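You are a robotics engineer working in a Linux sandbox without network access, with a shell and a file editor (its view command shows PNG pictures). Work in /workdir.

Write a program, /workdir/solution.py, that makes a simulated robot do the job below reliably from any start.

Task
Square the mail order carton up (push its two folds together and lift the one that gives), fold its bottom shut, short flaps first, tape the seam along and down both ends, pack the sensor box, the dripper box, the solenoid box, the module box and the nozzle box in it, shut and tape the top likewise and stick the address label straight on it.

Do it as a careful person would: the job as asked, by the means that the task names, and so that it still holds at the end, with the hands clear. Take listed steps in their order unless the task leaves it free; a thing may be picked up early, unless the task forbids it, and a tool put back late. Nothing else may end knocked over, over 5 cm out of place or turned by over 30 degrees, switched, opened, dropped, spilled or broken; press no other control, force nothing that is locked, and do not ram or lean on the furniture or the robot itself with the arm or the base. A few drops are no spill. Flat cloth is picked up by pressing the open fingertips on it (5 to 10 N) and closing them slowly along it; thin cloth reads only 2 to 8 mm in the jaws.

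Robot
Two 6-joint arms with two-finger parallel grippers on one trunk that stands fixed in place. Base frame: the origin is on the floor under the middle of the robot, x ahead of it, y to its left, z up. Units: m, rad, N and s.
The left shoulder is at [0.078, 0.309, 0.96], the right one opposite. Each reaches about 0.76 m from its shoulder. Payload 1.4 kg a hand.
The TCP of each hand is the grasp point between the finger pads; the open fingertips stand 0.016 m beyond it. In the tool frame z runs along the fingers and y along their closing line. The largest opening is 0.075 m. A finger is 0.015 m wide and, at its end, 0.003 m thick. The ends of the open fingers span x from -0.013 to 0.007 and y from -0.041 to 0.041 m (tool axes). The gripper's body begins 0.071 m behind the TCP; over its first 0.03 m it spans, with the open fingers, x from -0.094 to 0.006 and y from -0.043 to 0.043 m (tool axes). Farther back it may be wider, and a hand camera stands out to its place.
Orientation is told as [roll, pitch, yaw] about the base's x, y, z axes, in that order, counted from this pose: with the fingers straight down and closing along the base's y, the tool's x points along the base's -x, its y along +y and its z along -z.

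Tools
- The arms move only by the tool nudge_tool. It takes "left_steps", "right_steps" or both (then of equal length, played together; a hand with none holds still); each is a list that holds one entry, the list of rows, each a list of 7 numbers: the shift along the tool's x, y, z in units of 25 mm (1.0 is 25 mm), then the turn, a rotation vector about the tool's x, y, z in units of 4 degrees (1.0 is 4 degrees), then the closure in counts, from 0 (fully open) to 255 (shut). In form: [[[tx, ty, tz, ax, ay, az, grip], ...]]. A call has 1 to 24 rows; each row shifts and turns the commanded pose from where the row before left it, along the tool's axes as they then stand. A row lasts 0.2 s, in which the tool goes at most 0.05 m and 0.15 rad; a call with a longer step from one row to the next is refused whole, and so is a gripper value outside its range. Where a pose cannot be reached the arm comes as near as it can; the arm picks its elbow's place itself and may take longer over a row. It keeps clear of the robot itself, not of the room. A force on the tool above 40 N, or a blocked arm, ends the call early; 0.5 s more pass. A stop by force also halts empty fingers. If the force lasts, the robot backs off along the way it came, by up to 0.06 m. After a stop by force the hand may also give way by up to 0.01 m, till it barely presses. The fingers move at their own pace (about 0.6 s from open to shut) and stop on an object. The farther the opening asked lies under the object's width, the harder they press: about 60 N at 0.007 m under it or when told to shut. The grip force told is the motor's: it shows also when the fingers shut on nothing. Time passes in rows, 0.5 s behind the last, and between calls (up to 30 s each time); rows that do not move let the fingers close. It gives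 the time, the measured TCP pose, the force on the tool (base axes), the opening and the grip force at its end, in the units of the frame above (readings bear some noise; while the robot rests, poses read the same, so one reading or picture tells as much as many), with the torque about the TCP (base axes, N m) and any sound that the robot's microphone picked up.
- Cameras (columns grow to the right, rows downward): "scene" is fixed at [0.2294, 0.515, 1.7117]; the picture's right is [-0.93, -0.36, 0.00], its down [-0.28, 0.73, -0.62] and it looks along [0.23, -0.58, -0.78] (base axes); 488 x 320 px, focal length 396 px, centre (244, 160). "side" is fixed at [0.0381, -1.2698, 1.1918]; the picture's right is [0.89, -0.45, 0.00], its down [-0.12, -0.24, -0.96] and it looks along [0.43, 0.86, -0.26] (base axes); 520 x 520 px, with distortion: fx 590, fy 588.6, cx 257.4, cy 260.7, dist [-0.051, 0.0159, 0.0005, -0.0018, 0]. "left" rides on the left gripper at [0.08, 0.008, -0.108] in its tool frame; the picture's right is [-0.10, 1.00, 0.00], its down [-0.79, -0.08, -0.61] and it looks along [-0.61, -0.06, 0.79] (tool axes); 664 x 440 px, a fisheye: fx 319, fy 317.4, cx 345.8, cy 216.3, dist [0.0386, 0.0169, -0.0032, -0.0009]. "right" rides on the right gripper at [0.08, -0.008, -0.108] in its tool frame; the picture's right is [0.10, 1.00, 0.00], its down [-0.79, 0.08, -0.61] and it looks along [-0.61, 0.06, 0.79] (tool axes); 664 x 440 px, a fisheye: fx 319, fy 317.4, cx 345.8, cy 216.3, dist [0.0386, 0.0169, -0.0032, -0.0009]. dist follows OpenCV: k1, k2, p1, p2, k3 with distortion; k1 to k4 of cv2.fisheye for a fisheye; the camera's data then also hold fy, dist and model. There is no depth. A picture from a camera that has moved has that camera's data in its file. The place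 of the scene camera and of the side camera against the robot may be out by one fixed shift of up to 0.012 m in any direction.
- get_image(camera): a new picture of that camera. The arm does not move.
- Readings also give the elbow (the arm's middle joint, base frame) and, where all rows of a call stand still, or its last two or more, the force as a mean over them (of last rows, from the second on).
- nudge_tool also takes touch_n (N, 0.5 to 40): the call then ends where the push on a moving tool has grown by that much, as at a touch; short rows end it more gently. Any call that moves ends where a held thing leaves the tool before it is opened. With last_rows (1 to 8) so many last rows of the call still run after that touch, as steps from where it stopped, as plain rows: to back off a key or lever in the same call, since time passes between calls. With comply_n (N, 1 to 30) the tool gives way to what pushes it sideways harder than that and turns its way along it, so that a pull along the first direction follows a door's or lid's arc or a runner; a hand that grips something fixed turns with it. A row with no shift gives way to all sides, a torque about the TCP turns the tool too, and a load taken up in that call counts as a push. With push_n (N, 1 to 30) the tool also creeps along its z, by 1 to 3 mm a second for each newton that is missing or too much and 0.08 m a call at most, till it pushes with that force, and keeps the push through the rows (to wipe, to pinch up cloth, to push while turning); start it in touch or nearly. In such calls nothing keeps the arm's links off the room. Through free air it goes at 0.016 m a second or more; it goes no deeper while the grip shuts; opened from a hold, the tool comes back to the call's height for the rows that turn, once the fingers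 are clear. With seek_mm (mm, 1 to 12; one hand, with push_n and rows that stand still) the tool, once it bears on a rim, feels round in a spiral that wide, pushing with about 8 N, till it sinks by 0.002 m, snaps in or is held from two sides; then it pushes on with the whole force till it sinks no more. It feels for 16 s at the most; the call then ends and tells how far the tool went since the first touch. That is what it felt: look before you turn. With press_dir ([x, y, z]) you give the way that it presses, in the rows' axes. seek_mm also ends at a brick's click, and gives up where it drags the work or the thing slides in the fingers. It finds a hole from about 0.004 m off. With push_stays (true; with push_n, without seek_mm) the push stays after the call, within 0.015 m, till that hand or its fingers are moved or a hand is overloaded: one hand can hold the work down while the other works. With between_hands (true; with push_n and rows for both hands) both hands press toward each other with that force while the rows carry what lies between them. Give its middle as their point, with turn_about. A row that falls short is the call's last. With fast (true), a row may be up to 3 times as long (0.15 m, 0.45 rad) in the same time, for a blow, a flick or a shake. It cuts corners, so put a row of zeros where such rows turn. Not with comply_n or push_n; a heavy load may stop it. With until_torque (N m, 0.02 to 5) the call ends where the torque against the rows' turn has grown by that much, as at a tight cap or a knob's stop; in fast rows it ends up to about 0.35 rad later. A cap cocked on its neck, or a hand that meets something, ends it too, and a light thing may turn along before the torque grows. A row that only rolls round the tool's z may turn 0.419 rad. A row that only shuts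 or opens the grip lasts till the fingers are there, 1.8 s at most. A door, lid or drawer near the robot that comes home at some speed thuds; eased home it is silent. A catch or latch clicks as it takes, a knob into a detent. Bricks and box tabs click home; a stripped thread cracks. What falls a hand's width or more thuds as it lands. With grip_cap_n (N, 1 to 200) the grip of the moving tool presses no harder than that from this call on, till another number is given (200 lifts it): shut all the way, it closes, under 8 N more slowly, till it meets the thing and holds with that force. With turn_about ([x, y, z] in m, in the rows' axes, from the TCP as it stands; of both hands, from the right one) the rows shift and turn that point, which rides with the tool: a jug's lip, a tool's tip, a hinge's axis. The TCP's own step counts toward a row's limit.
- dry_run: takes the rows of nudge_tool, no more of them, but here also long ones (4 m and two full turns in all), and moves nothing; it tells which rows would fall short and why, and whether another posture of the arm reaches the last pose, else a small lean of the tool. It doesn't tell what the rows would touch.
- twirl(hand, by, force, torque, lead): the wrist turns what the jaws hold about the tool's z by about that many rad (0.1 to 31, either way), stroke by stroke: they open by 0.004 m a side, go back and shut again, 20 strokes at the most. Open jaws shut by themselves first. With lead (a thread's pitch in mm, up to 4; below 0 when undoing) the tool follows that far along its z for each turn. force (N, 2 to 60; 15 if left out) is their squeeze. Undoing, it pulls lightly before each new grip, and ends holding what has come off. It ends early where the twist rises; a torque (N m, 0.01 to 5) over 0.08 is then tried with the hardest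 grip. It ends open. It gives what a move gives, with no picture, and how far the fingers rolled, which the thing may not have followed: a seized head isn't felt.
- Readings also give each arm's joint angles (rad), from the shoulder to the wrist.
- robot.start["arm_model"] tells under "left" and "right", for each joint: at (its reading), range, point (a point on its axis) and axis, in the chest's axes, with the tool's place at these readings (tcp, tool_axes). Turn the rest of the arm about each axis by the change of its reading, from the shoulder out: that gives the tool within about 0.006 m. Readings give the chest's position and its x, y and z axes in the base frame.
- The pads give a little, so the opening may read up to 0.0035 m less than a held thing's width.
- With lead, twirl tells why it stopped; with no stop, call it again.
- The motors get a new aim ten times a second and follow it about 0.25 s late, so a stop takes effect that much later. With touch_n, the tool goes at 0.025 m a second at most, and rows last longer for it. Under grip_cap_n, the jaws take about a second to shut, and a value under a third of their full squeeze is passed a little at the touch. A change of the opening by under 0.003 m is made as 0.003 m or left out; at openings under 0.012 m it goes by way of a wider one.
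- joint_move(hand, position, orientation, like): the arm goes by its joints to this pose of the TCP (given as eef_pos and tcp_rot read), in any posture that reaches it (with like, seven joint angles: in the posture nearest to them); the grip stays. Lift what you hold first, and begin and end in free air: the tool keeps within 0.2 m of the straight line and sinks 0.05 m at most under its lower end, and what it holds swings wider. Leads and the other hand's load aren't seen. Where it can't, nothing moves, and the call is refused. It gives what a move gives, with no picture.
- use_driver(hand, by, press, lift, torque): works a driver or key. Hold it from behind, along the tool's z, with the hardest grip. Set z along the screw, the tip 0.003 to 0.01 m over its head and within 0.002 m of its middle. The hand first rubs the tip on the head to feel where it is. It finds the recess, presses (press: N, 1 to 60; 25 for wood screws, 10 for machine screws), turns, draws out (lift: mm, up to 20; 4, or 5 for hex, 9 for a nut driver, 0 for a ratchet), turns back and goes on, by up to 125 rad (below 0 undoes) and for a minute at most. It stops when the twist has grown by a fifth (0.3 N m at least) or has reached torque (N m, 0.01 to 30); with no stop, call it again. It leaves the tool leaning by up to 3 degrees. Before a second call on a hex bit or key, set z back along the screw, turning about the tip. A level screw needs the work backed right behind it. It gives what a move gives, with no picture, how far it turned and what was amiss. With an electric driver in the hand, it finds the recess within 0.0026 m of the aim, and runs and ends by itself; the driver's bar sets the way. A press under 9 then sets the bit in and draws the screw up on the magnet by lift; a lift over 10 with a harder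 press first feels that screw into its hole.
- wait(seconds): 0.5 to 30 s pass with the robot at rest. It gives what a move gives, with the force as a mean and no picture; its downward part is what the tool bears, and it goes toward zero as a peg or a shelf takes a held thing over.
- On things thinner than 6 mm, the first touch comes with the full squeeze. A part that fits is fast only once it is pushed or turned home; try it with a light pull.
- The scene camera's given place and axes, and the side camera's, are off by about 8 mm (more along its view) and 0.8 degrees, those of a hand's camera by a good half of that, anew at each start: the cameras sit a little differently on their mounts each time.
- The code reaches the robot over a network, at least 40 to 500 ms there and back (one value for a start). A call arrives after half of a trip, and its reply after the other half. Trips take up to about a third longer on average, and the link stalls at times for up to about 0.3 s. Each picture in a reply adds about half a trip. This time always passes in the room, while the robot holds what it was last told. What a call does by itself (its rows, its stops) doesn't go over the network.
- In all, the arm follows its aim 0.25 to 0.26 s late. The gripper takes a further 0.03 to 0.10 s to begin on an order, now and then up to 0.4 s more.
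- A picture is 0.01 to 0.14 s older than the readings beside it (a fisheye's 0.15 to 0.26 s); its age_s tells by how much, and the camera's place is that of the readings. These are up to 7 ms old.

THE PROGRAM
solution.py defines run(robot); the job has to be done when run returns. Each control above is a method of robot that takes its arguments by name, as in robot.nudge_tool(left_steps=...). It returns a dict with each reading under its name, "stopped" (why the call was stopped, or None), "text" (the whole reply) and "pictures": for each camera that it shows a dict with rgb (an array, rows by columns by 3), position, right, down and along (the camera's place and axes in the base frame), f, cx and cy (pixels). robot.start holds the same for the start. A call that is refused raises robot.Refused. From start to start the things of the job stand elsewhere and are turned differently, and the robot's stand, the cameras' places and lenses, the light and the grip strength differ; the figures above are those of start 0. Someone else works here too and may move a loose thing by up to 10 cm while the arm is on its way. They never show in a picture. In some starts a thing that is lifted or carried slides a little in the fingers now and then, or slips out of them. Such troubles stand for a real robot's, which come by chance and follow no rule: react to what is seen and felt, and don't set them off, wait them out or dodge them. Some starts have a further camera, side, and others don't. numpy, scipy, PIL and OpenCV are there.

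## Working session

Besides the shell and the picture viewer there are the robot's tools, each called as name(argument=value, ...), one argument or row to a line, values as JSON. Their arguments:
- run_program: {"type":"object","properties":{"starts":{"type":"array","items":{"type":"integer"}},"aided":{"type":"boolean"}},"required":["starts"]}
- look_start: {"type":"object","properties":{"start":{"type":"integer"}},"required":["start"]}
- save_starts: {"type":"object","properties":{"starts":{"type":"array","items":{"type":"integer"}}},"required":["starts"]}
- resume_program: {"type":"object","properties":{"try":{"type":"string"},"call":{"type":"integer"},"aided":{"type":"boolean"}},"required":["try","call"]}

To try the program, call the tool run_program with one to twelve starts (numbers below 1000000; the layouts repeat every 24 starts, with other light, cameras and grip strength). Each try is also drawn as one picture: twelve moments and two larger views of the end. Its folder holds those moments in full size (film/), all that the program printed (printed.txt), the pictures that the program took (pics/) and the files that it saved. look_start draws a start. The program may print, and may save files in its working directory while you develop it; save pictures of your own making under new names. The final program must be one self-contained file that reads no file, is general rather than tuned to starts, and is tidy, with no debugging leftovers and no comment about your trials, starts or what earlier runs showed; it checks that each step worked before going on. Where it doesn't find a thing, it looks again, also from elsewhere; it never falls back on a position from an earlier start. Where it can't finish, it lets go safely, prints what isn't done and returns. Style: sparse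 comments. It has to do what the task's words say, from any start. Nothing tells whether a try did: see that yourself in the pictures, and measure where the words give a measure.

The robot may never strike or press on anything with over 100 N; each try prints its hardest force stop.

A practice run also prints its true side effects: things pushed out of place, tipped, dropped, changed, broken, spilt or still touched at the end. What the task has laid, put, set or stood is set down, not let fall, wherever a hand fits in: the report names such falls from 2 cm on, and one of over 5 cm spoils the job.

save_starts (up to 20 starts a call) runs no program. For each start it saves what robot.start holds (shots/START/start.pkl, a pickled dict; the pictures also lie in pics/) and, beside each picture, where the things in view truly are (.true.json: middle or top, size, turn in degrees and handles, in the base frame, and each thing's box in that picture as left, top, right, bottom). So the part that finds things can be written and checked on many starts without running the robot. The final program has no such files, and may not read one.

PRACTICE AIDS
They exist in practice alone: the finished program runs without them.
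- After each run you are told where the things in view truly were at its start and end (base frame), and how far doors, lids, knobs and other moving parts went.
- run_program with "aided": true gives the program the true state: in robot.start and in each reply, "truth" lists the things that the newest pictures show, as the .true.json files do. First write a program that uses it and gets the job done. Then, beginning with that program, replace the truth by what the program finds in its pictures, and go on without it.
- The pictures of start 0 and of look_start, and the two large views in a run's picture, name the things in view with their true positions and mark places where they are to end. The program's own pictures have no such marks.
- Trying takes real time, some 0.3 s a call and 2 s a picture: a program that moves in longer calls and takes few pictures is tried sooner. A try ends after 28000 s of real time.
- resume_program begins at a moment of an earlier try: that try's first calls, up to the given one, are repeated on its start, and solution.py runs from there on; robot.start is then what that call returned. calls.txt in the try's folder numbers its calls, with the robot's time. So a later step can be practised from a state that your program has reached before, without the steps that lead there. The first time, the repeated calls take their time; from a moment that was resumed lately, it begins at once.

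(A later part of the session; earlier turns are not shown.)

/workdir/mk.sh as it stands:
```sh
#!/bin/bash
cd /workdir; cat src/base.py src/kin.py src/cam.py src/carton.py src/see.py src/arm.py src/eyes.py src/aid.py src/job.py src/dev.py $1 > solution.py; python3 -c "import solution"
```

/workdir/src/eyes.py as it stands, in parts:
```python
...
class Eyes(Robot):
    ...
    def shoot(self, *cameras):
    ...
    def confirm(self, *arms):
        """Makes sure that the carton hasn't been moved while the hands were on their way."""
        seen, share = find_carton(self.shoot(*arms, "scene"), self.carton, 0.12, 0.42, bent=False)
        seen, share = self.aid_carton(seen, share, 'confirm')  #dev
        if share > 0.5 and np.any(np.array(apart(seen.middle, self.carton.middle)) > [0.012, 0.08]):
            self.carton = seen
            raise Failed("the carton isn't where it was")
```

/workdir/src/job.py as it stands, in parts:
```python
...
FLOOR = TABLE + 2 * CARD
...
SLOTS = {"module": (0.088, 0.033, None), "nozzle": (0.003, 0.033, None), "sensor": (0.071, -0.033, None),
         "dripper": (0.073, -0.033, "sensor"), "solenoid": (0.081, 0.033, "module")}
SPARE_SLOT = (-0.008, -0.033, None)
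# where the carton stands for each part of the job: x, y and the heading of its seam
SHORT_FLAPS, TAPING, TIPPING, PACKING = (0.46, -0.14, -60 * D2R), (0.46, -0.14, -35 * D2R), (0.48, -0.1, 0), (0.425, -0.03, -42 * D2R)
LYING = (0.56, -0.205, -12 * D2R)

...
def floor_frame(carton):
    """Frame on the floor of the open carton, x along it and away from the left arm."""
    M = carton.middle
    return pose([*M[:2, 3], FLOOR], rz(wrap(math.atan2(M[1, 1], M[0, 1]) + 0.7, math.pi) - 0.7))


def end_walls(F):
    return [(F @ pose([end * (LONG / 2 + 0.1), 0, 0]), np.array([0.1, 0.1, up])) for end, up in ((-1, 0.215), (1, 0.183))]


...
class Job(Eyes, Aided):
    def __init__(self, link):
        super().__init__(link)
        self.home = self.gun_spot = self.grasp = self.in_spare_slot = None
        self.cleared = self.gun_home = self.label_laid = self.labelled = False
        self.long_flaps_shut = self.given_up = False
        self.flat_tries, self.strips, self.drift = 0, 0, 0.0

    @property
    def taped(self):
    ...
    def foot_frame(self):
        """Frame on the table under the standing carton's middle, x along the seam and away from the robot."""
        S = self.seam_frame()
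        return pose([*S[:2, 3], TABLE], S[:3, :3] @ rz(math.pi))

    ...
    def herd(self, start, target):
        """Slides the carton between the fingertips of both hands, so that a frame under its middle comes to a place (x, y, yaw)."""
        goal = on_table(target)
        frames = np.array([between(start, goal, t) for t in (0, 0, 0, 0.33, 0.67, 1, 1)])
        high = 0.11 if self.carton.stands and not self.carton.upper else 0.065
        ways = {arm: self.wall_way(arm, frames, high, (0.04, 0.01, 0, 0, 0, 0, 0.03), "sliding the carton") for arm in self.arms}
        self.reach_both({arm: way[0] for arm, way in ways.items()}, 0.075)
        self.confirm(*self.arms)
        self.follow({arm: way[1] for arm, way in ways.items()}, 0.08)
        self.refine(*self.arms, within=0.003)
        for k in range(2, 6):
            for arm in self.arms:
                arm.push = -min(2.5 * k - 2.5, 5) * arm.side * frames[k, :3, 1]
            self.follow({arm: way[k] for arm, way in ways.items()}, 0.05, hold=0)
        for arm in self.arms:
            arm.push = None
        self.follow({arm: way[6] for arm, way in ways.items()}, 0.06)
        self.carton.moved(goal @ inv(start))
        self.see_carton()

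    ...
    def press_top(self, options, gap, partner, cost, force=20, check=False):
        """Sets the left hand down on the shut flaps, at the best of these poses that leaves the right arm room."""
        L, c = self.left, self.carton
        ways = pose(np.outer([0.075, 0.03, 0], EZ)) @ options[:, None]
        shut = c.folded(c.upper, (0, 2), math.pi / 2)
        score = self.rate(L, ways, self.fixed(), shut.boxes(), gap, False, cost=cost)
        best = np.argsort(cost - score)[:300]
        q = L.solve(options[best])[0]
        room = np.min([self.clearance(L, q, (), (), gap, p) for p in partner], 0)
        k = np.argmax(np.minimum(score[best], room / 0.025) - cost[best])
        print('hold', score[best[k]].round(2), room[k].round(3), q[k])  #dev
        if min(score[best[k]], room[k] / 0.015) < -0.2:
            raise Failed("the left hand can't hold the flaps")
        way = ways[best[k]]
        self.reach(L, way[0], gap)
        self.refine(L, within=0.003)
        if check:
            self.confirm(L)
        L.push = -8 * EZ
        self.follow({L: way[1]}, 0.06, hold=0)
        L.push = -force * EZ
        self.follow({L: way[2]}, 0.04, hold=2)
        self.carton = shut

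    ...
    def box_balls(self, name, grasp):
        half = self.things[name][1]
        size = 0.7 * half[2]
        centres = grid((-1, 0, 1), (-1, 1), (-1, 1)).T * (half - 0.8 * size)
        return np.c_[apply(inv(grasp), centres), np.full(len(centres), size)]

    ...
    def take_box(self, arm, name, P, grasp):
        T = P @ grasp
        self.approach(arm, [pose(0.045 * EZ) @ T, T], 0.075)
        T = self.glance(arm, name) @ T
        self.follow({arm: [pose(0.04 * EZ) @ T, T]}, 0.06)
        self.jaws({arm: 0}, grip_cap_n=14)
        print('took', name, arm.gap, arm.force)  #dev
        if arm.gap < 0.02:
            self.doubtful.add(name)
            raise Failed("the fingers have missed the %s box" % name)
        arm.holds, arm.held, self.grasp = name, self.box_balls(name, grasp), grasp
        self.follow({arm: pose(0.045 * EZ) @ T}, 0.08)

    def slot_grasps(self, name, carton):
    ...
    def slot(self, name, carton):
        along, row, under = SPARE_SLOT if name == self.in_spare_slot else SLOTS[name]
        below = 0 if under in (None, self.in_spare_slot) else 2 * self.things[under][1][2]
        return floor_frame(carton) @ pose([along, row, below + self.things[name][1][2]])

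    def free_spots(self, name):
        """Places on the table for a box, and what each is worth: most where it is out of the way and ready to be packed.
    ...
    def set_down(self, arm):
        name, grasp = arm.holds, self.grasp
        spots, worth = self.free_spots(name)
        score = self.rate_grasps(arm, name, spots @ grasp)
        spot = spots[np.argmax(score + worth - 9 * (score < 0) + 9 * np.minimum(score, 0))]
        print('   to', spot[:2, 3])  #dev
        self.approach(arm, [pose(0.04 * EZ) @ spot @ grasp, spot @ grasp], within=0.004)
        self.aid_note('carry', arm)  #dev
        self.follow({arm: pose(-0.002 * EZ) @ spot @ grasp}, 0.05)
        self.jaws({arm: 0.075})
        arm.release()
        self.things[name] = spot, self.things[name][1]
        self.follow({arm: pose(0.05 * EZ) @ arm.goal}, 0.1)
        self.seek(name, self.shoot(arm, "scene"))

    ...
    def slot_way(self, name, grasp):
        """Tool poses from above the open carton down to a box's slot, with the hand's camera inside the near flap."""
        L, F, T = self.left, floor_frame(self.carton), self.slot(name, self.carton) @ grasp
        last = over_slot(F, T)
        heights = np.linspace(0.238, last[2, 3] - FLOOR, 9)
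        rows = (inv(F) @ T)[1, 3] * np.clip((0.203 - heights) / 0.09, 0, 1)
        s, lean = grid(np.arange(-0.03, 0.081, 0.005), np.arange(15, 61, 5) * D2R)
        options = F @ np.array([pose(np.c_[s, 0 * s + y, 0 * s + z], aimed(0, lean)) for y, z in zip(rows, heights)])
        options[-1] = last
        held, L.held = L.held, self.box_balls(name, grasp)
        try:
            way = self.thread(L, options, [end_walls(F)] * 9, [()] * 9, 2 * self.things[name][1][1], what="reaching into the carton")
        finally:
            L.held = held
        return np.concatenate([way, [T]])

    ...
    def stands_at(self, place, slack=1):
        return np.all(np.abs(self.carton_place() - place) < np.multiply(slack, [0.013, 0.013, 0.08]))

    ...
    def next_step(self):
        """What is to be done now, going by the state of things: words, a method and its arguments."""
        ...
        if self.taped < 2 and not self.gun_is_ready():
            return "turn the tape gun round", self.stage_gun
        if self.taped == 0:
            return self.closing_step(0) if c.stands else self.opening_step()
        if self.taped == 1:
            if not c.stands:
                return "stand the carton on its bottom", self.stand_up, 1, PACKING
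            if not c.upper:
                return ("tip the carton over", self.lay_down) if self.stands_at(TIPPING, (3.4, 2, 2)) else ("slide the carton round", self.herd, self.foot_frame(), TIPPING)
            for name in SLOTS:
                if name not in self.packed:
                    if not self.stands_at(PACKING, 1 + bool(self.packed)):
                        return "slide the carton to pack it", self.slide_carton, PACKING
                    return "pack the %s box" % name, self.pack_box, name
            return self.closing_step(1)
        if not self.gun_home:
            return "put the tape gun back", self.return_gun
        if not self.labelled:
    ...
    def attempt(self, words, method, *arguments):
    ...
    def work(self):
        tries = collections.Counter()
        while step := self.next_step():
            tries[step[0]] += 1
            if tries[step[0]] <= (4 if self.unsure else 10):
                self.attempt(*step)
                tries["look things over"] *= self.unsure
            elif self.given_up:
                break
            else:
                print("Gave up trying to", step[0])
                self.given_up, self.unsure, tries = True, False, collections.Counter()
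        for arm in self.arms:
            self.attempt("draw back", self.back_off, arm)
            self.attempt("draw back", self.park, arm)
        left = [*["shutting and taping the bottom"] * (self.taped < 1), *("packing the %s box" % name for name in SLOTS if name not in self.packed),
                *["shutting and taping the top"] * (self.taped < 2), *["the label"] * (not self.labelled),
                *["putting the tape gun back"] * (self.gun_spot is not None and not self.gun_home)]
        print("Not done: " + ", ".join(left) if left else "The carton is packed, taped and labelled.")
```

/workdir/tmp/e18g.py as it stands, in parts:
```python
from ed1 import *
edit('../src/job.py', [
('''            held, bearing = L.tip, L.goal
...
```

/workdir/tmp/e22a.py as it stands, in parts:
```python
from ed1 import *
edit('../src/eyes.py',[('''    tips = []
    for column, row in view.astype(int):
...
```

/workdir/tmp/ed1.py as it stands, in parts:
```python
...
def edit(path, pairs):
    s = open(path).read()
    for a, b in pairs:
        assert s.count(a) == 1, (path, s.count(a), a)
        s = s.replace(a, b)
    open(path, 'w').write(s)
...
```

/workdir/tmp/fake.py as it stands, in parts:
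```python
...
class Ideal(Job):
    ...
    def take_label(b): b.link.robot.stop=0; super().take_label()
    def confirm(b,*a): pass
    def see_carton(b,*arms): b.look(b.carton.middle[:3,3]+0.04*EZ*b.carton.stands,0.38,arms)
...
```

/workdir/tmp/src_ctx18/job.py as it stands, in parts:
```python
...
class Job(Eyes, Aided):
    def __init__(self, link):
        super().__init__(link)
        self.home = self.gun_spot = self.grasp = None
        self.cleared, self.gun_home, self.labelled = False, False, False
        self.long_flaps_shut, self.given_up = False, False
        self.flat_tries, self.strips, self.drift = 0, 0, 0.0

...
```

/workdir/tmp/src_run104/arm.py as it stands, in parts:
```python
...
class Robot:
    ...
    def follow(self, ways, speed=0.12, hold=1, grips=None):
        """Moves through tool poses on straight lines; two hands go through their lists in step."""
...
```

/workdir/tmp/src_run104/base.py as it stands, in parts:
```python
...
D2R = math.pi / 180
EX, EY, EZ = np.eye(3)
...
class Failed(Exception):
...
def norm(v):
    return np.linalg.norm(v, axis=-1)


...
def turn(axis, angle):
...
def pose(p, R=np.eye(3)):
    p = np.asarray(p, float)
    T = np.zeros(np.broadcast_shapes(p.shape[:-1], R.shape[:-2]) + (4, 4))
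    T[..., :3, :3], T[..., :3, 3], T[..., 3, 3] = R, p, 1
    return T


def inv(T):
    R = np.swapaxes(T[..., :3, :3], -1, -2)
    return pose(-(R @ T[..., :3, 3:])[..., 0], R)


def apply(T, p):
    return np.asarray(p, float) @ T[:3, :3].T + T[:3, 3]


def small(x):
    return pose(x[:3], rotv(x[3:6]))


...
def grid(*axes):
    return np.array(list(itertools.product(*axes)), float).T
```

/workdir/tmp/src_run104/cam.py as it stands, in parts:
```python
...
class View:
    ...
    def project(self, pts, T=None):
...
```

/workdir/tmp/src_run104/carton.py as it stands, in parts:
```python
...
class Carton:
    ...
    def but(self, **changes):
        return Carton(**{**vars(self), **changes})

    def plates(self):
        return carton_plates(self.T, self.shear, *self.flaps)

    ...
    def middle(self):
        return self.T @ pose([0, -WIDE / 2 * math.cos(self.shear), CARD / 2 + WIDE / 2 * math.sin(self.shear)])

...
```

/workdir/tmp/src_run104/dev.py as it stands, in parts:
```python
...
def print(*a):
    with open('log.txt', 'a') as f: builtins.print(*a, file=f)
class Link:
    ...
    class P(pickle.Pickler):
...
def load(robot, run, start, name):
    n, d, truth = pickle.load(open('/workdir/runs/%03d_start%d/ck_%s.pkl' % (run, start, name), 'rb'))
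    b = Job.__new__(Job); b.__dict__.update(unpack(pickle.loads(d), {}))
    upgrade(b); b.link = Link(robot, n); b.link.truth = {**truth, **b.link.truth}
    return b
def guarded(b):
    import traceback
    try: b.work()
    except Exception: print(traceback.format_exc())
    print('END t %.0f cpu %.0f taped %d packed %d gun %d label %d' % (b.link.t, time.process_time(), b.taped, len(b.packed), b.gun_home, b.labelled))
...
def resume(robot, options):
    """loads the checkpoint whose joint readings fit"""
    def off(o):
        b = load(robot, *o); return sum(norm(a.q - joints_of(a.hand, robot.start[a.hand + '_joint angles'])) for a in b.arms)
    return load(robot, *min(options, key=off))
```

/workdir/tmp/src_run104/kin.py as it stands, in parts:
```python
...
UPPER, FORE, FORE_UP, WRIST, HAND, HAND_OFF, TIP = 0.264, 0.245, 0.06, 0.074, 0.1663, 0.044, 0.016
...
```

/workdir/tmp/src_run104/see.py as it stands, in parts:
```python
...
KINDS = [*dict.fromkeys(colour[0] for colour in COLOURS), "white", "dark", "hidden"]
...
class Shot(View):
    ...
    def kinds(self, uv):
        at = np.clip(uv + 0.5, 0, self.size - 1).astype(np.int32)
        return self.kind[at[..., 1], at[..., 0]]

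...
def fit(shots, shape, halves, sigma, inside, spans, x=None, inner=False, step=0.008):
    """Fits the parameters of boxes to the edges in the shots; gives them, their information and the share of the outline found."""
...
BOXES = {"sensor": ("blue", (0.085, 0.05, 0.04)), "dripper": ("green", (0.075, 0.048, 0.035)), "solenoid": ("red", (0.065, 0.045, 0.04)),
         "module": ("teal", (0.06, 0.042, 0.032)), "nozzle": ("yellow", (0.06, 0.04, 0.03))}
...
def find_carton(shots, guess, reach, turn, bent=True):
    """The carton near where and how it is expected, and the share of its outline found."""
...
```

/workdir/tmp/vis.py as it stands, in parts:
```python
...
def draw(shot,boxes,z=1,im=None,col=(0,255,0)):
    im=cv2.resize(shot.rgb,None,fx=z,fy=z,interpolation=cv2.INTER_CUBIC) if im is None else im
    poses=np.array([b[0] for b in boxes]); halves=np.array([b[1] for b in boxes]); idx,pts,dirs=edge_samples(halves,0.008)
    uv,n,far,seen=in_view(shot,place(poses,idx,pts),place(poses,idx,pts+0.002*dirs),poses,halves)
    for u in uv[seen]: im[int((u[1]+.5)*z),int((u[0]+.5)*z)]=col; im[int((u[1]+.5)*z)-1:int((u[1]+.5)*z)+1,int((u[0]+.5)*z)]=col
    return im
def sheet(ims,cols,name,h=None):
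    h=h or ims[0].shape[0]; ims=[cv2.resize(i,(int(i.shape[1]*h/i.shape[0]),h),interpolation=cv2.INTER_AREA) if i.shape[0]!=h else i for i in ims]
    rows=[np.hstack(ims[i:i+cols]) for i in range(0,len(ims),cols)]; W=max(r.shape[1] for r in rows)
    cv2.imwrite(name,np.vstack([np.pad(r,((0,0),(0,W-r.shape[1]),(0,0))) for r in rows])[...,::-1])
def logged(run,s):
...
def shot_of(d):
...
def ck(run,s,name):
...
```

```bash
cd /workdir/tmp && cat > e230.py <<'EOF'
from ed1 import *
edit('../src/job.py',[
("""SPARE_SLOT = (-0.008, -0.033, None)
""","""SPARE_SLOT = (-0.008, -0.033, None)
# the room round the fingertips that a box may take up which has slid in them
SWING = np.array([0, 0, TIP, 0.055])
"""),
("""        self.flat_tries, self.strips, self.drift = 0, 0, 0.0
""","""        self.flat_tries, self.strips, self.drift = 0, 0, 0.0
        self.tries, self.repeats = collections.Counter(), 0
"""),
("""arm.push = -min(2.5 * k - 2.5, 5) * arm.side""","""arm.push = -min(k - 1, 2) * min(2.5 + self.repeats, 4.5) * arm.side"""),
("""        arm.holds, arm.held, self.grasp = name, self.box_balls(name, grasp), grasp
        self.follow({arm: pose(0.045 * EZ) @ T}, 0.08)
""","""        arm.holds, arm.held, self.grasp = name, np.vstack([self.box_balls(name, grasp), SWING]), grasp
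        self.follow({arm: pose(0.045 * EZ) @ T}, 0.08)

    def has_slid(self, arm, shot):
        \"\"\"Whether the held box shows well beyond its place in the hand's picture.\"\"\"
        corners = shot.project(apply(arm.T @ inv(self.grasp), grid(*[(-1, 1)] * 3).T * self.things[arm.holds][1]))
        (left, top), (right, _) = corners.min(0), corners.max(0)
        beyond = grid(left + (right - left) * np.linspace(0.1, 0.9, 20), top - np.arange(25, 50, 3)).T
        return np.mean(shot.kinds(beyond) == KINDS.index(BOXES[arm.holds][0])) > 0.3
"""),
("""        name, grasp = arm.holds, self.grasp
        spots, worth = self.free_spots(name)
""","""        name, grasp = arm.holds, self.grasp
        arm.held = self.box_balls(name, grasp)
        spots, worth = self.free_spots(name)
"""),
("""[pose(0.04 * EZ) @ spot @ grasp, spot @ grasp], within=0.004)""","""[pose(0.055 * EZ) @ spot @ grasp, spot @ grasp], within=0.004)"""),
("""        heights = np.linspace(0.238, last[2, 3] - FLOOR, 9)
""","""        heights = np.r_[0.275, np.linspace(0.238, last[2, 3] - FLOOR, 9)]
"""),
("""[end_walls(F)] * 9, [()] * 9,""","""[end_walls(F)] * 10, [()] * 10,"""),
("""        self.confirm(L)
        self.follow({L: way[1:-1]}, 0.08)
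""","""        if self.has_slid(L, self.confirm(L)[0]) and self.repeats < 4:
            raise Failed("the %s box has slid in the fingers" % name)
        self.follow({L: way[1:-1]}, 0.08)
"""),
("""                return ("tip the carton over", self.lay_down) if self.stands_at(TIPPING, (3.4, 2, 2)) else ("slide the carton round", self.herd, self.foot_frame(), TIPPING)
""","""                if self.stands_at(TIPPING, np.array([3.4, 2, 2]) * max(self.tries["slide the carton to tip it"] / 3, 1)):
                    return "tip the carton over", self.lay_down
                return "slide the carton to tip it", self.herd, self.foot_frame(), TIPPING
"""),
("""        tries = collections.Counter()
        while step := self.next_step():
            tries[step[0]] += 1
            if tries[step[0]] <= (4 if self.unsure else 10):
                self.attempt(*step)
                tries["look things over"] *= self.unsure
""","""        while step := self.next_step():
            self.repeats = self.tries[step[0]]
            self.tries[step[0]] += 1
            if self.repeats < (4 if self.unsure else 10):
                self.attempt(*step)
                self.tries["look things over"] *= self.unsure
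"""),
("""self.given_up, self.unsure, tries = True""","""self.given_up, self.unsure, self.tries = True"""),
])
edit('../src/eyes.py',[
("""        \"\"\"Makes sure that the carton hasn't been moved while the hands were on their way.\"\"\"
        seen, share = find_carton(self.shoot(*arms, "scene"), self.carton, 0.12, 0.42, bent=False)
""","""        \"\"\"Makes sure that the carton hasn't been moved while the hands were on their way; gives the pictures.\"\"\"
        shots = self.shoot(*arms, "scene")
        seen, share = find_carton(shots, self.carton, 0.12, 0.42, bent=False)
"""),
("""            raise Failed("the carton isn't where it was")
""","""            raise Failed("the carton isn't where it was")
        return shots
"""),
])
EOF
python3 e230.py && cd .. && ./mk.sh exp24.py && cat > tmp/h5.py <<'EOF'
import sys,time; sys.path.insert(0,'/workdir/tmp')
from vis import *
from builtins import print
D=[d for d in logged(107,141) if 674<d['n']<704]; b=ck(107,141,674); g=b.carton
print([(d['n'],d['name']) for d in D], g.middle[:3,3])
ims=[]; group=[]
for d in D:
    group.append(shot_of(d))
    if d['name']!='scene': continue
    t=time.time(); far=g.but(T=pose(np.r_[[0.55,-0.15]-g.middle[:2,3],0])@g.T)
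    c,share=find_carton(group,far,(0.26,0.7),1.6); print(d['n'],len(group),c.middle[:3,3],round(share,2),round(time.time()-t,1))
    ims.append(draw(group[-1],list(zip(*c.plates())))); group=[]
sheet(ims[:2],2,'tmp/o.png',300)
EOF
python3 tmp/h5.py; grep -n "def area" -A4 src/see.py; grep -n "^def scan" -A26 src/see.py
```

```text
[(678, 'right'), (679, 'scene'), (681, 'right'), (682, 'scene'), (684, 'right'), (685, 'scene'), (687, 'right'), (688, 'scene'), (691, 'right'), (692, 'scene'), (694, 'right'), (695, 'scene'), (697, 'right'), (698, 'scene'), (701, 'right'), (702, 'scene')] [ 0.401 -0.065  0.792]
679 2 [0.379 0.402 0.792] 0.31 1.9
682 2 [0.38  0.407 0.792] 0.32 1.4
685 2 [0.381 0.41  0.792] 0.31 1.5
688 2 [0.381 0.407 0.792] 0.31 1.5
692 2 [0.379 0.401 0.792] 0.32 1.4
695 2 [0.417 0.456 0.792] 0.33 1.5
698 2 [0.406 0.427 0.792] 0.42 1.5
702 2 [0.367 0.512 0.792] 0.18 1.4
246:def area(centre, reach, step):
247-    return [around(c, r, step) for c, r in zip(centre, np.broadcast_to(reach, 2))]
248-
249-
250-def find_box(shots, name, centre, reach, guess=None):
124:def scan(shots, points, gains, make, axes, count=1):
125-    """Searches a grid for poses at which the points fall well on their colours; gives the best few with their scores."""
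126-    gains = np.broadcast_to(gains, (len(points), len(KINDS)))
127-
128-    def score(X):
129-        T = make(X)
130-        P = points @ np.swapaxes(T[:, :3, :3], 1, 2) + T[:, None, :3, 3]
131-        return sum(gains[np.arange(len(points)), shot.kinds(shot.project(P))].mean(1) for shot in shots)
132-
133-    cells, step = grid(*axes).T, np.array([axis[1] - axis[0] for axis in axes])
134-    moves, scores, found = grid(*[(-1, 0, 1)] * len(axes)).T * step, score(cells), []
135-    for _ in range(count):
136-        X = cells[np.argsort(-scores)[:12]]
137-        for level in (2, 4):
138-            X = np.unique((X[:, None] + moves / level).reshape(-1, len(axes)), axis=0)
139-            rated = score(X)
140-            X = X[np.argsort(-rated)[:12]]
141-        found.append((X[0], rated.max()))
142-        scores[np.all(np.abs(cells - X[0]) < 2.1 * step, 1)] = -np.inf
143-    return found
144-
145-
146-def fit(shots, shape, halves, sigma, inside, spans, x=None, inner=False, step=0.008):
147-    """Fits the parameters of boxes to the edges in the shots; gives them, their information and the share of the outline found."""
148-    idx, pts, dirs = edge_samples(halves, step)
149-    prior = np.diag(np.asarray(sigma, float) ** -2)
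150-    x = np.zeros(len(sigma)) if x is None else x
```

View /workdir/tmp/o.png

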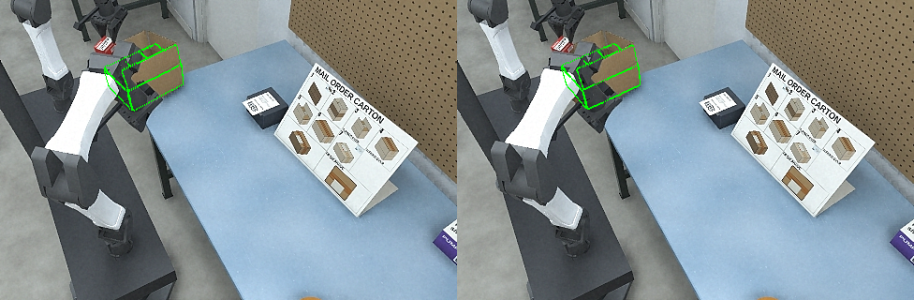

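```bash
cd /workdir && sed -i 's/    def confirm(b,\*a): pass/    def confirm(b,*a): return [None]\n    def has_slid(b,*a): return False/' tmp/fake.py && cat fk.sh && time ./fk.sh 2>&1 | tail -40
```

```text
(python3 tmp/fake.py $(seq 0 11) > tmp/a.txt 2>&1 & python3 tmp/fake.py $(seq 12 23) > tmp/b.txt 2>&1; wait); cat tmp/a.txt tmp/b.txt | tr '\n' ' ' | sed 's/ \([0-9]*\)    END/\n\1 END/g' > tmp/c.txt; grep -c "label 1 *$" tmp/c.txt; grep -v "label 1 *$" tmp/c.txt | cut -c1-400 | head -5
24
real	5m33.677s
user	10m48.633s
sys	0m4.640s
```

```bash
cd /workdir && cat > exp37.py <<'EOF'

def run(robot):
    guarded(resume(robot, [(107, 140, '507'), (107, 141, '663')]))
EOF
./mk.sh exp37.py; grep "==" runs/107_start141/log.txt | sed -n 24,29p;  grep "==" runs/107_start140/log.txt | sed -n 17,21p
```

```text
[611 1324s] == pack the nozzle box
[626 1359s] == pack the sensor box
[645 1398s] == pack the dripper box
[663 1434s] == pack the solenoid box
[674 1456s] == look things over
[688 1484s] == look things over
[400 773s] == fold the long bottom flaps
[420 805s] == tape the bottom
[507 984s] == slide the carton round
[527 1021s] == slide the carton round
[544 1045s] == slide the carton round
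```

resume_program(
  try="107_start141",
  call=663,
)

```text
start 141: the program ran to its end; ended at 2160 s after 355 calls; force stops 0; side effects: none; picture: runs/108_start141/film.png
truly, at the start (base frame, m): mail order carton middle [0.505, -0.225, 0.742], turned -82.0 degrees; sensor box middle [0.581, -0.017, 0.76], turned 136.0 degrees; mail order carton inside top [0.461, -0.231, 0.828], turned -82.0 degrees; dripper box middle [0.478, 0.028, 0.757], turned -122.0 degrees; solenoid box middle [0.408, 0.195, 0.76], turned 45.0 degrees; module box middle [0.386, -0.059, 0.756], turned 149.0 degrees; nozzle box middle [0.574, 0.182, 0.755], turned 130.0 degrees; address label middle [0.698, 0.026, 0.815], turned -89.0 degrees; mail order carton left bottom flap middle [0.411, -0.203, 0.749], turned to 0.0 degrees (shut 90.0, open 0.0); mail order carton front bottom flap middle [0.412, -0.238, 0.742], turned to 0.0 degrees (shut 90.0, open 0.0); mail order carton left wall middle [0.5, -0.19, 0.749], turned to 2.0 degrees (shut 90.0, open 0.0); mail order carton back bottom flap middle [0.436, -0.407, 0.752], turned to 0.0 degrees (shut 90.0, open 0.0); mail order carton left top flap middle [0.589, -0.177, 0.749], turned to 0.0 degrees (shut 90.0, open 0.0); mail order carton right bottom flap middle [0.445, -0.441, 0.745], turned to -0.0 degrees (shut 90.0, open 0.0); mail order carton front top flap middle [0.598, -0.212, 0.742], turned to 0.0 degrees (shut 90.0, open 0.0); mail order carton back wall middle [0.529, -0.393, 0.752], turned to 178.0 degrees (shut 90.0, open 0.0)
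truly, at the end (base frame, m): mail order carton middle [0.486, 0.027, 0.792], turned -43.0 degrees; sensor box middle [0.451, -0.104, 0.767], turned 135.0 degrees; mail order carton inside top [0.427, -0.036, 0.748], turned -43.0 degrees; dripper box middle [0.435, -0.094, 0.805], turned -37.0 degrees; solenoid box middle [0.355, 0.345, 0.76], turned -17.0 degrees; module box middle [0.517, -0.073, 0.763], turned 137.0 degrees; nozzle box middle [0.455, -0.014, 0.759], turned 135.0 degrees; address label middle [0.698, 0.026, 0.815], turned -89.0 degrees; mail order carton left top flap middle [0.339, 0.045, 0.882], turned to -1.2 degrees (shut 90.0, open 0.0); mail order carton left wall middle [0.34, 0.044, 0.792], turned to 88.0 degrees (shut 90.0, open 0.0)
truly, parts that move: mail order carton left bottom flap turns from 90 (shut) to 0 (open) degrees: 0 at the start, -0.1 to 147.7 on the way, 89.7 at the end; mail order carton front bottom flap turns from 90 (shut) to 0 (open) degrees: 0 at the start, -1.8 to 90.3 on the way, 90 at the end; mail order carton left wall turns from 90 (shut) to 0 (open) degrees: 2 at the start, 2 to 92.8 on the way, 88 at the end; mail order carton back bottom flap turns from 90 (shut) to 0 (open) degrees: 0 at the start, -3.6 to 90.3 on the way, 90 at the end; mail order carton left top flap turns from 90 (shut) to 0 (open) degrees: 0 at the start, -4.3 to 0 on the way, -1.2 at the end; mail order carton right bottom flap turns from 90 (shut) to 0 (open) degrees: -0 at the start, -0 to 144.1 on the way, 89.7 at the end; mail order carton front top flap turns from 90 (shut) to 0 (open) degrees: 0 at the start, -0.6 to 2.5 on the way, 1.1 at the end; mail order carton back wall turns from 90 (shut) to 0 (open) degrees: 178 at the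 start, 45 to 178 on the way, 92 at the end
```

```bash
cd /workdir; cut -c1-220 runs/108_start141/log.txt | head -70; tail -5 runs/108_start141/log.txt | cut -c1-200
```

```text
[663 0s] == pack the solenoid box
pack solenoid 1.0 tilt 50.0 [0.011 0.    0.006]
      [664] TEXT left joints allow a turn about the tool's z of: [1.571, -2.793]
  [667] solenoid 0.85 [0.34  0.349]
took solenoid 0.0446 [0.5 0.7 1.8]
  [673] confirm 0.87 up1 0.422 -0.027 yaw -42 sh 89 fl [90 90 90 90] [3 3 1 1]
   astray 674 left [0.02  0.041] [ 0.004  0.025  0.009  0.005 -0.006 -0.   ] [-3.4  2.1  6.7]
   astray 676 left [0.021 0.052] [ 0.004  0.027  0.002  0.022 -0.003 -0.002] [-1.8  0.3  5.8]
   astray 678 left [0.019 0.047] [ 0.004  0.025  0.     0.02  -0.005 -0.002] [-4.2  1.6  5.7]
      l err mm [ 15. -17.  43.] deg [-5. -6. -1.] F [-7.6  6.2  8.1] gap 0.0446
      r err mm [-0.  4.  0.] deg [-0. -0. -0.] F [ 1.3 -4.9  3.1] gap 0.0
Couldn't pack the solenoid box: the solenoid box doesn't go down into its place
[682 1474s] == look things over
      [685] TEXT right joints allow a turn about the tool's z of: [1.571, -2.793]
  [687] see 0.93 up1 0.451 -0.044 yaw -45 sh 88 fl [90 90 90 90] [ 1  1  0 -2]
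[688 1486s] == set the solenoid box down
   to [0.37 0.35]
  [695] solenoid 0.86 [0.41 0.34]
[695 1498s] == pack the solenoid box
pack solenoid 1.0 tilt 14.0 [0.022 0.    0.006]
   tight reaching into the carton left -0.18
  [699] solenoid 1.06 [0.408 0.342]
took solenoid 0.0446 [ 0.1 -0.7  4.5]
  [705] confirm 0.91 up1 0.451 -0.042 yaw -44 sh 88 fl [90 90 90 90] [ 2  2  0 -1]
   astray 706 left [0.058 0.184] [-0.002  0.04   0.053  0.091  0.005  0.002] [-3.8  3.6  5.3]
   astray 708 left [0.055 0.183] [-0.002  0.054  0.019  0.11  -0.002  0.002] [ 6.2 -5.  13. ]
   astray 710 left [0.053 0.172] [-0.002  0.05   0.026  0.096 -0.004  0.002] [-2.7  3.2  7.3]
      l err mm [ 32. -30.  64.] deg [-8. -8.  1.] F [-1.1  1.4 14.7] gap 0.0446
      r err mm [-4. -1.  8.] deg [ 1. -1.  0.] F [-0.3  0.5 -1.8] gap 0.0
Couldn't pack the solenoid box: the solenoid box doesn't go down into its place
[714 1540s] == look things over
  [719] see 0.94 up1 0.450 -0.044 yaw -45 sh 88 fl [90 90 90 90] [ 1  1  0 -2]
[720 1549s] == set the solenoid box down
   to [0.345 0.35 ]
  [726] solenoid 1.09 [0.344 0.354]
[726 1560s] == pack the solenoid box
pack solenoid 1.0 tilt 14.0 [0.022 0.    0.006]
   tight reaching into the carton left -0.18
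  [730] solenoid 1.09 [0.343 0.355]
took solenoid 0.0446 [-0.2  0.1  1.7]
  [737] confirm 0.90 up1 0.450 -0.043 yaw -45 sh 88 fl [90 90 90 90] [ 2  1 -1 -1]
   astray 738 left [0.046 0.151] [-0.005  0.042  0.023  0.086  0.004  0.   ] [-6.1  5.9  3.8]
   astray 740 left [0.045 0.15 ] [-0.001  0.04   0.02   0.09   0.008  0.003] [ 5.7 -4.7 11.8]
   astray 742 left [0.041 0.135] [-0.001  0.042  0.014  0.079  0.001  0.005] [ 5.6 -4.8 11.1]
      l err mm [ 22. -21.  60.] deg [-6. -6.  0.] F [ 1.3 -0.5 19.7] gap 0.0443
      r err mm [-3.  2. -2.] deg [ 1. -0. -0.] F [0.6 0.1 2.3] gap 0.0
Couldn't pack the solenoid box: the solenoid box doesn't go down into its place
[746 1605s] == look things over
  [751] see 0.91 up1 0.451 -0.046 yaw -45 sh 88 fl [90 90 90 90] [ 1  1  0 -3]
[752 1616s] == set the solenoid box down
   to [0.37 0.35]
  [758] solenoid 1.09 [0.37  0.352]
[758 1627s] == slide the carton to pack it
   carry left 1.0 0
  [762] confirm 0.95 up1 0.450 -0.045 yaw -45 sh 88 fl [90 90 90 90] [ 1  0 -1 -1]
  [775] see 0.92 up1 0.428 -0.033 yaw -43 sh 87 fl [90 90 90 90] [ 1  0  0 -2]
[775 1662s] == pack the solenoid box
pack solenoid 1.0 tilt 10.0 [0.022 0.    0.006]
  [780] solenoid 1.09 [0.37  0.353]
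took solenoid 0.0443 [-0.3 -1.4  3.7]
  [788] confirm 0.89 up1 0.427 -0.032 yaw -42 sh 89 fl [90 90 90 90] [ 0 -1  0  0]
   astray 789 left [0.049 0.167] [0.005 0.05  0.021 0.097 0.004 0.004] [-5.   5.2  5.2]
   astray 791 left [0.046 0.15 ] [-0.002  0.043  0.035  0.073  0.002  0.005] [-5.2  4.8  7.1]
   astray 793 left [0.046 0.152] [-0.004  0.052  0.018  0.083  0.     0.005] [ 6.  -7.2 11.6]
      l err mm [ 23. -24.  62.] deg [-7. -6. -0.] F [ 0.7 -1.8 19.3] gap 0.0443
      r err mm [0. 6. 2.] deg [-0. -0. -0.] F [ 1.7 -4.7  2.3] gap 0.0
Couldn't pack the solenoid box: the solenoid box doesn't go down into its place
[797 1716s] == look things over
  [802] see 0.93 up1 0.428 -0.034 yaw -43 sh 88 fl [90 90 90 90] [ 1  1  0 -1]
[803 1727s] == set the solenoid box down
[1017 2157s] == draw back
[1018 2160s] == draw back
[1018 2160s] == draw back
Not done: packing the solenoid box, shutting and taping the top, the label
END t 2160 cpu 16 taped 1 packed 4 gun 1 label 0
```

```bash
cd /workdir && cat > tmp/h6.py <<'EOF'
import sys,time; sys.path.insert(0,'/workdir/tmp')
from vis import *
from builtins import print
ims=[]
def overhang(shot,name,P,half,lo=25,hi=50):
    corners=shot.project(apply(P,grid(*[(-1,1)]*3).T*half)); (left,top),(right,_)=corners.min(0),corners.max(0)
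    uv=grid(left+(right-left)*np.linspace(0.1,0.9,20),top-np.arange(lo,hi,3)).T
    return np.mean(shot.kinds(uv)==KINDS.index(BOXES[name][0]))
for r,s,ns in ((107,141,range(664,675)),(108,141,(672,704,736))):
  for d in logged(r,s):
    if d['n'] in ns and d['name']=='left' and d['holds'][0]:
        A=shot_of(d); name=d['holds'][0]; half=d['things'][name][1]; P=d['tools']['left']@inv(d['grasp'])
        print(r,d['n'],overhang(A,name,P,half),overhang(A,name,P,half,10,30)); ims.append(draw(A,[(P,half)])[0:400,130:560])
sheet(ims,4,'tmp/o.png',280); print(BOXES)
EOF
python3 tmp/h6.py
```

```text
107 673 0.5111111111111111 0.25
108 672 0.005555555555555556 0.0
108 704 0.0 0.17857142857142858
108 736 0.0 0.0
{'sensor': ('blue', (0.085, 0.05, 0.04)), 'dripper': ('green', (0.075, 0.048, 0.035)), 'solenoid': ('red', (0.065, 0.045, 0.04)), 'module': ('teal', (0.06, 0.042, 0.032)), 'nozzle': ('yellow', (0.06, 0.04, 0.03))}
```

View /workdir/tmp/o.png

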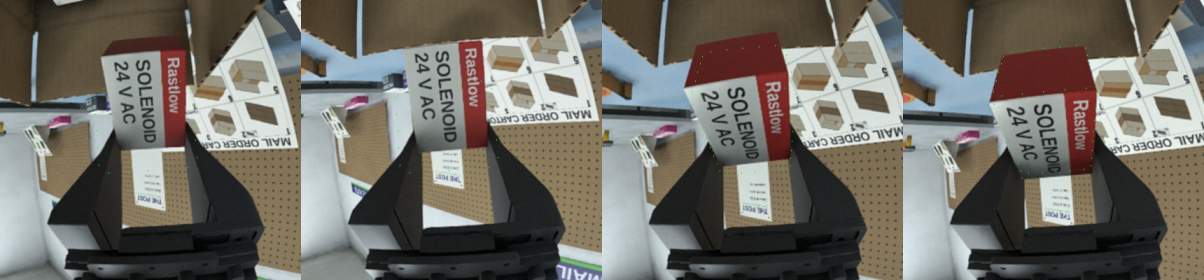

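```bash
cd /workdir && sed -n 146,185p src/see.py; sed -n 250,275p src/see.py; grep -n "def face_points" -A12 src/see.py; grep -n "in_spare_slot\|SPARE_SLOT" src/*.py
```

```text
def fit(shots, shape, halves, sigma, inside, spans, x=None, inner=False, step=0.008):
    """Fits the parameters of boxes to the edges in the shots; gives them, their information and the share of the outline found."""
    idx, pts, dirs = edge_samples(halves, step)
    prior = np.diag(np.asarray(sigma, float) ** -2)
    x = np.zeros(len(sigma)) if x is None else x
    for span in spans:
        poses = np.array([shape(x + 1e-4 * e) for e in np.eye(len(x) + 1, len(x), -1)])
        points, ahead = place(poses, idx, pts), place(poses[0], idx, pts + 0.002 * dirs)
        rows = []
        for shot in shots:
            uv, normal, far, seen = in_view(shot, points[0], ahead, poses[0], halves)
            k = np.flatnonzero(seen)
            if len(k) > 3:
                rays = shot.rays(uv[k] + normal[k] * np.array([0.1, 2.5, -0.1, -2.5])[:, None, None]).reshape(-1, 3)
                plus, minus = np.isfinite(hit_depth(shot.T[:3, 3], rays, poses[0], halves)).reshape(2, 2, -1).any(1)
                normal[k[plus]] *= -1
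                k, rim = k[inner | (plus != minus)], (plus != minus)[inner | (plus != minus)]
            if len(k) > 3:
                reach = np.maximum(span * shot.f[0] / far[k], 2.5)
                slopes = ((shot.project(points[1:, k]) - uv[k]) * normal[k]).sum(-1).T / 1e-4
                rows.append((slopes, reach, rim, *shot.edges(uv[k], normal[k], reach, inside, rim)))
        if not rows:
            return x, prior, 0.0
        J, reach, rim, offset, strength, open_view = (np.concatenate(column) for column in zip(*rows))
        dx = np.zeros(len(x))
        for share in (0.6, 0.4, 0.25, 0.25):
            scale = np.maximum(share * reach, 0.8)
            weight = strength * np.where(rim, 1, 0.4) / (scale ** 2 + (offset - J @ dx) ** 2) / (1 + ((offset - J @ dx) / scale) ** 2 / 4)
            info = (J.T * weight) @ J / 4 + prior
            dx = np.linalg.solve(info, J.T @ (weight * offset) / 4 - prior @ x)
        x = x + dx
    found = (strength > 0.3) & (np.abs(offset - J @ dx) < 0.6 * reach)
    return x, info, (found & rim & open_view).sum() / ((rim & open_view).sum() + 6)


def planar(x):
    x = np.asarray(x, float)
    return pose(x[..., :3] * [1, 1, 0], rz(x[..., 2]))


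def find_box(shots, name, centre, reach, guess=None):
    """Finds a box by its colour, on its bottom or, failing that, on a side, on an end or leaning on something."""
    colour, size = BOXES[name]
    lump = face_points([np.eye(4)], [0.4 * np.array(size)], 33)
    spot, amount = scan(shots, lump, worth(0, table=0, **{colour: 1}), lambda X: pose(np.c_[X, np.full(len(X), TABLE + 0.02)]),
                        area(centre, reach, 0.015))[0]
    gains, finds = worth(-0.4, white=0.35, grey=0.2, **{colour: 0.5}), []
    level = [*area(spot, 0.04, 0.008), np.arange(12) * math.pi / 12]
    leaning = [*area(spot, 0.03, 0.012), np.arange(8) * math.pi / 8, np.arange(1, 4) * 0.012, *[around(0, 0.7, 0.35)] * 2]
    for order, axes, doubt in (((0, 1, 2), level, 0), ((0, 2, 1), level, 0.1), ((2, 1, 0), level, 0.1), ((0, 1, 2), leaning, 0.15), ((0, 2, 1), leaning, 0.2)):
        if finds and (amount < 0.08 or surest(finds)[2] > (0.75 if axes is level else 0.45 * (guess is not None))):
            break
        half = np.take(size, order) / 2
        points = face_points([np.eye(4)], [half], 100) if axes is level else 0.95 * half * grid(*[(-1, 0, 1)] * 3).T
        T, _, share = find(shots, [(np.eye(4), half)], (colour, "white"), points, gains, TABLE + half[2], axes, guess, (0.012, 0.007, 0.004, 0.003))
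        finds.append((T, half, share * (amount > 0.08) - doubt))
    return surest(finds)


def find_gun(shots, centre, reach, guess=None):
    middle, radius = HUB
    ring = rz(np.arange(12) * math.pi / 6)[..., 0]
    hub = [(pose(middle, rz(k * math.pi / 6)), radius * np.array([0.975, 0.26, 0.03])) for k in range(6)]
    red = np.vstack([middle + 0.8 * radius * ring, face_points(*zip(HANDLE), 30)])
    gains = np.array([worth(red=1)] * len(red) + [worth(tape=1, card=0.7)] * len(ring))
    return find(shots, [HANDLE, *hub], ("red",), np.vstack([red, middle + 0.047 * ring]), gains, GUN_HIGH,
191:def face_points(poses, halves, count):
192-    """Points strewn over the boxes' faces, the more the nearer to an edge."""
193-    rng = np.random.default_rng(1)
194-    areas = (np.prod(halves, -1, keepdims=True) / halves).ravel()
195-    box, axis = np.divmod(np.searchsorted(np.cumsum(areas) / areas.sum(), (np.arange(count) + 0.5) / count), 3)
196-    pts = np.sin(rng.uniform(-1.3, 1.3, (count, 3)))
197-    pts[np.arange(count), axis] = np.where(axis == 2, 1, np.sign(pts[np.arange(count), axis]))
198-    return place(np.asarray(poses), box, pts * np.asarray(halves)[box])
199-
200-
201-# ---------------------------------------------------------------- the things on the table
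202-BOXES = {"sensor": ("blue", (0.085, 0.05, 0.04)), "dripper": ("green", (0.075, 0.048, 0.035)), "solenoid": ("red", (0.065, 0.045, 0.04)),
203-         "module": ("teal", (0.06, 0.042, 0.032)), "nozzle": ("yellow", (0.06, 0.04, 0.03))}
src/job.py:13:SPARE_SLOT = (-0.008, -0.033, None)
src/job.py:58:        self.home = self.gun_spot = self.grasp = self.in_spare_slot = None
src/job.py:800:        along, row, under = SPARE_SLOT if name == self.in_spare_slot else SLOTS[name]
src/job.py:801:        below = 0 if under in (None, self.in_spare_slot) else 2 * self.things[under][1][2]
src/job.py:957:            self.in_spare_slot = self.in_spare_slot or name
```

```bash
cd /workdir && cat > tmp/h7.py <<'EOF'
import sys,time; sys.path.insert(0,'/workdir/tmp')
from vis import *
from builtins import print
H=[h[:3] for h in pickle.load(open('/workdir/tmp/held.pkl','rb'))]+[(108,141,d) for d in logged(108,141) if d['n']==672]; R=[]; keep=[]
last=None
for r,s,d in H:
    if last and last[:2]==(r,s) and d['n']-last[2]<9: continue
    last=r,s,d['n']
    A=shot_of(d); name=d['holds'][0]; half=d['things'][name][1]; P=d['tools']['left']@inv(d['grasp'])
    x,_,share=fit([A],lambda x:(P@small(x))[None],half[None],[0.004]*3+[0.05]*3,(BOXES[name][0],'white'),(0.008,0.004,0.002),step=0.003)
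    R.append([share,norm(x[:3])*1e3,norm(x[3:])/D2R,r,s,d['n']]); keep.append((d,P,half,x))
R=np.array(R); print(len(R),np.percentile(R[:,:3],[1,5,25,50,75,95,99],axis=0).T); pickle.dump((R,keep),open('tmp/h7.pkl','wb'))
k=np.argsort(R[:,0])[:16]; print(*['%.2f %.0f %.0f %d/%d:%d;'%tuple(x) for x in R[k]]); print(R[R[:,4]==141])
def dr(d,P,half,x):
    A=shot_of(d); im=A.rgb.copy(); C=grid(*[(-1,1)]*3).T
    for i in range(8):
        for j in range(i):
            if np.abs(C[i]-C[j]).sum()==2: cv2.polylines(im,[A.project(apply(P,np.linspace(C[i],C[j],5)*half)).astype(np.int32)],False,(0,255,0),2)
    return im[0:300,190:490]
sheet([dr(*keep[i]) for i in k],8,'tmp/o.png',150)
EOF
time python3 tmp/h7.py
```

```text
Traceback (most recent call last):
  File "/workdir/tmp/h7.py", line 10, in <module>
    x,_,share=fit([A],lambda x:(P@small(x))[None],half[None],[0.004]*3+[0.05]*3,(BOXES[name][0],'white'),(0.008,0.004,0.002),step=0.003)
              ~~~^^^^^^^^^^^^^^^^^^^^^^^^^^^^^^^^^^^^^^^^^^^^^^^^^^^^^^^^^^^^^^^^^^^^^^^^^^^^^^^^^^^^^^^^^^^^^^^^^^^^^^^^^^^^^^^^^^^^^^^
  File "/workdir/solution.py", line 470, in fit
    rows.append((slopes, reach, rim, *shot.edges(uv[k], normal[k], reach, inside, rim)))
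                                      ~~~~~~~~~~^^^^^^^^^^^^^^^^^^^^^^^^^^^^^^^^^^^^^^
  File "/workdir/solution.py", line 383, in edges
    blind = among("hidden", *["dark"] * (not inside[KINDS.index("white")]))[kind]
                                             ~~~~~~^^^^^^^^^^^^^^^^^^^^^^
IndexError: tuple index out of range

real	0m1.593s
user	0m0.913s
sys	0m0.793s
```

View /workdir/tmp/o.png

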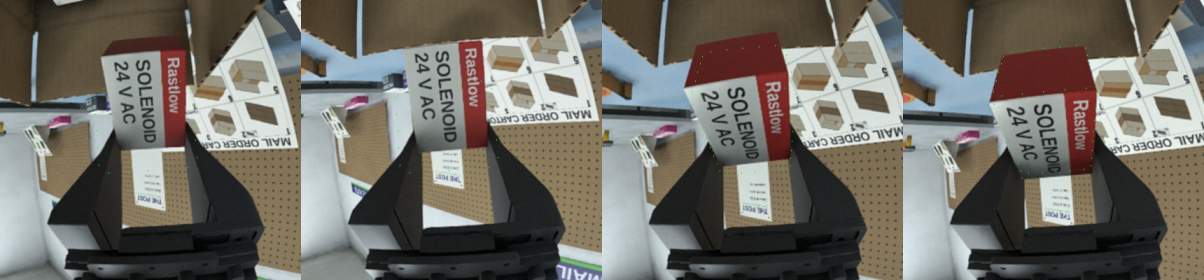

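```bash
cd /workdir && sed -i "s/(BOXES\[name\]\[0\],'white')/among(BOXES[name][0],'white')/" tmp/h7.py && time python3 tmp/h7.py
```

```text
540 [[0.    0.    0.2   0.381 0.682 0.786 0.806]
 [0.    0.014 0.832 1.85  3.132 5.167 6.914]
 [0.    0.002 0.152 0.398 0.78  1.438 1.954]]
0.00 0 0 108/141:672; 0.00 0 0 107/159:545; 0.00 1 0 107/155:590; 0.00 0 0 107/142:612; 0.00 0 0 95/25:122; 0.00 0 0 95/25:152; 0.00 0 0 91/44:594; 0.00 0 0 91/44:117; 0.00 0 0 91/42:102; 0.00 0 0 91/42:118; 0.00 0 0 91/42:616; 0.00 0 0 95/34:130; 0.00 0 0 103/106:584; 0.00 0 0 103/107:586; 0.00 0 0 103/106:116; 0.00 0 0 101/86:666;
[[  0.72    5.7     0.994 107.    141.    604.   ]
 [  0.694   4.768   1.518 107.    141.    620.   ]
 [  0.6     1.183   0.74  107.    141.    636.   ]
 [  0.708   3.092   0.663 107.    141.    655.   ]
 [  0.091   1.399   0.385 107.    141.    673.   ]
 [  0.      0.      0.    108.    141.    672.   ]]
real	0m15.382s
user	0m12.654s
sys	0m1.940s
```

```bash
cd /workdir/tmp && cat > e231.py <<'EOF'
from ed1 import *
edit('../src/job.py',[
("""SPARE_SLOT = (-0.008, -0.033, None)
""","""SPARE_SLOTS = [(-0.008, -0.033, None), (0.003, 0.033, "nozzle")]
"""),
("self.home = self.gun_spot = self.grasp = self.in_spare_slot = None","self.home = self.gun_spot = self.grasp = None"),
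("""        self.tries, self.repeats = collections.Counter(), 0
""","""        self.tries, self.repeats = collections.Counter(), 0
        self.slots, self.jams = dict(SLOTS), collections.Counter()
"""),
("""        along, row, under = SPARE_SLOT if name == self.in_spare_slot else SLOTS[name]
        below = 0 if under in (None, self.in_spare_slot) else 2 * self.things[under][1][2]
        return floor_frame(carton) @ pose([along, row, below + self.things[name][1][2]])
""","""        along, row, under = self.slots[name]
        below = 2 * self.things[under][1][2] if under and self.slots[under] == SLOTS[under] else 0
        return floor_frame(carton) @ pose([along, row, below + self.things[name][1][2]])

    def change_slot(self, name):
        \"\"\"Gives a box that has jammed its own slot once more, then each free spare one in turn.\"\"\"
        taken = [self.slots[other] for other in self.packed]
        slots = [SLOTS[name]] * 2 + [slot for slot in SPARE_SLOTS if slot not in taken and slot[2] in (None, *self.packed)]
        self.jams[name] += 1
        self.slots[name] = slots[self.jams[name] % len(slots)]
"""),
("            self.in_spare_slot = self.in_spare_slot or name\n","            self.change_slot(name)\n"),
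])
EOF
python3 e231.py && cd .. && ./mk.sh exp37.py && grep -l "doesn't go down" runs/*/log.txt | while read f; do echo $f $(grep -c "doesn't go down" $f) $(grep -m1 -B2 "doesn't go down" $f | cut -c1-60 | tr '\n' ' ' | sed 's/r err.*Could/Could/'); done
```

```text
runs/063_start10/log.txt 1 l err mm [ 8. -8. 27.] deg [-2. -2. -0.] F [-1.1 0.4 Couldn't pack the nozzle box: the nozzle box doesn't go down
runs/063_start5/log.txt 1 l err mm [ 2. -3. 12.] deg [-1. -1. 0.] F [-0.6 -1.1 Couldn't pack the module box: the module box doesn't go down
runs/098_start62/log.txt 1 l err mm [13. -9. 26.] deg [-3. -3. 0.] F [-3.6 2.4 Couldn't pack the module box: the module box doesn't go down
runs/108_start141/log.txt 10 l err mm [ 15. -17. 43.] deg [-5. -6. -1.] F [-7.6 6 Couldn't pack the solenoid box: the solenoid box doesn't go
```

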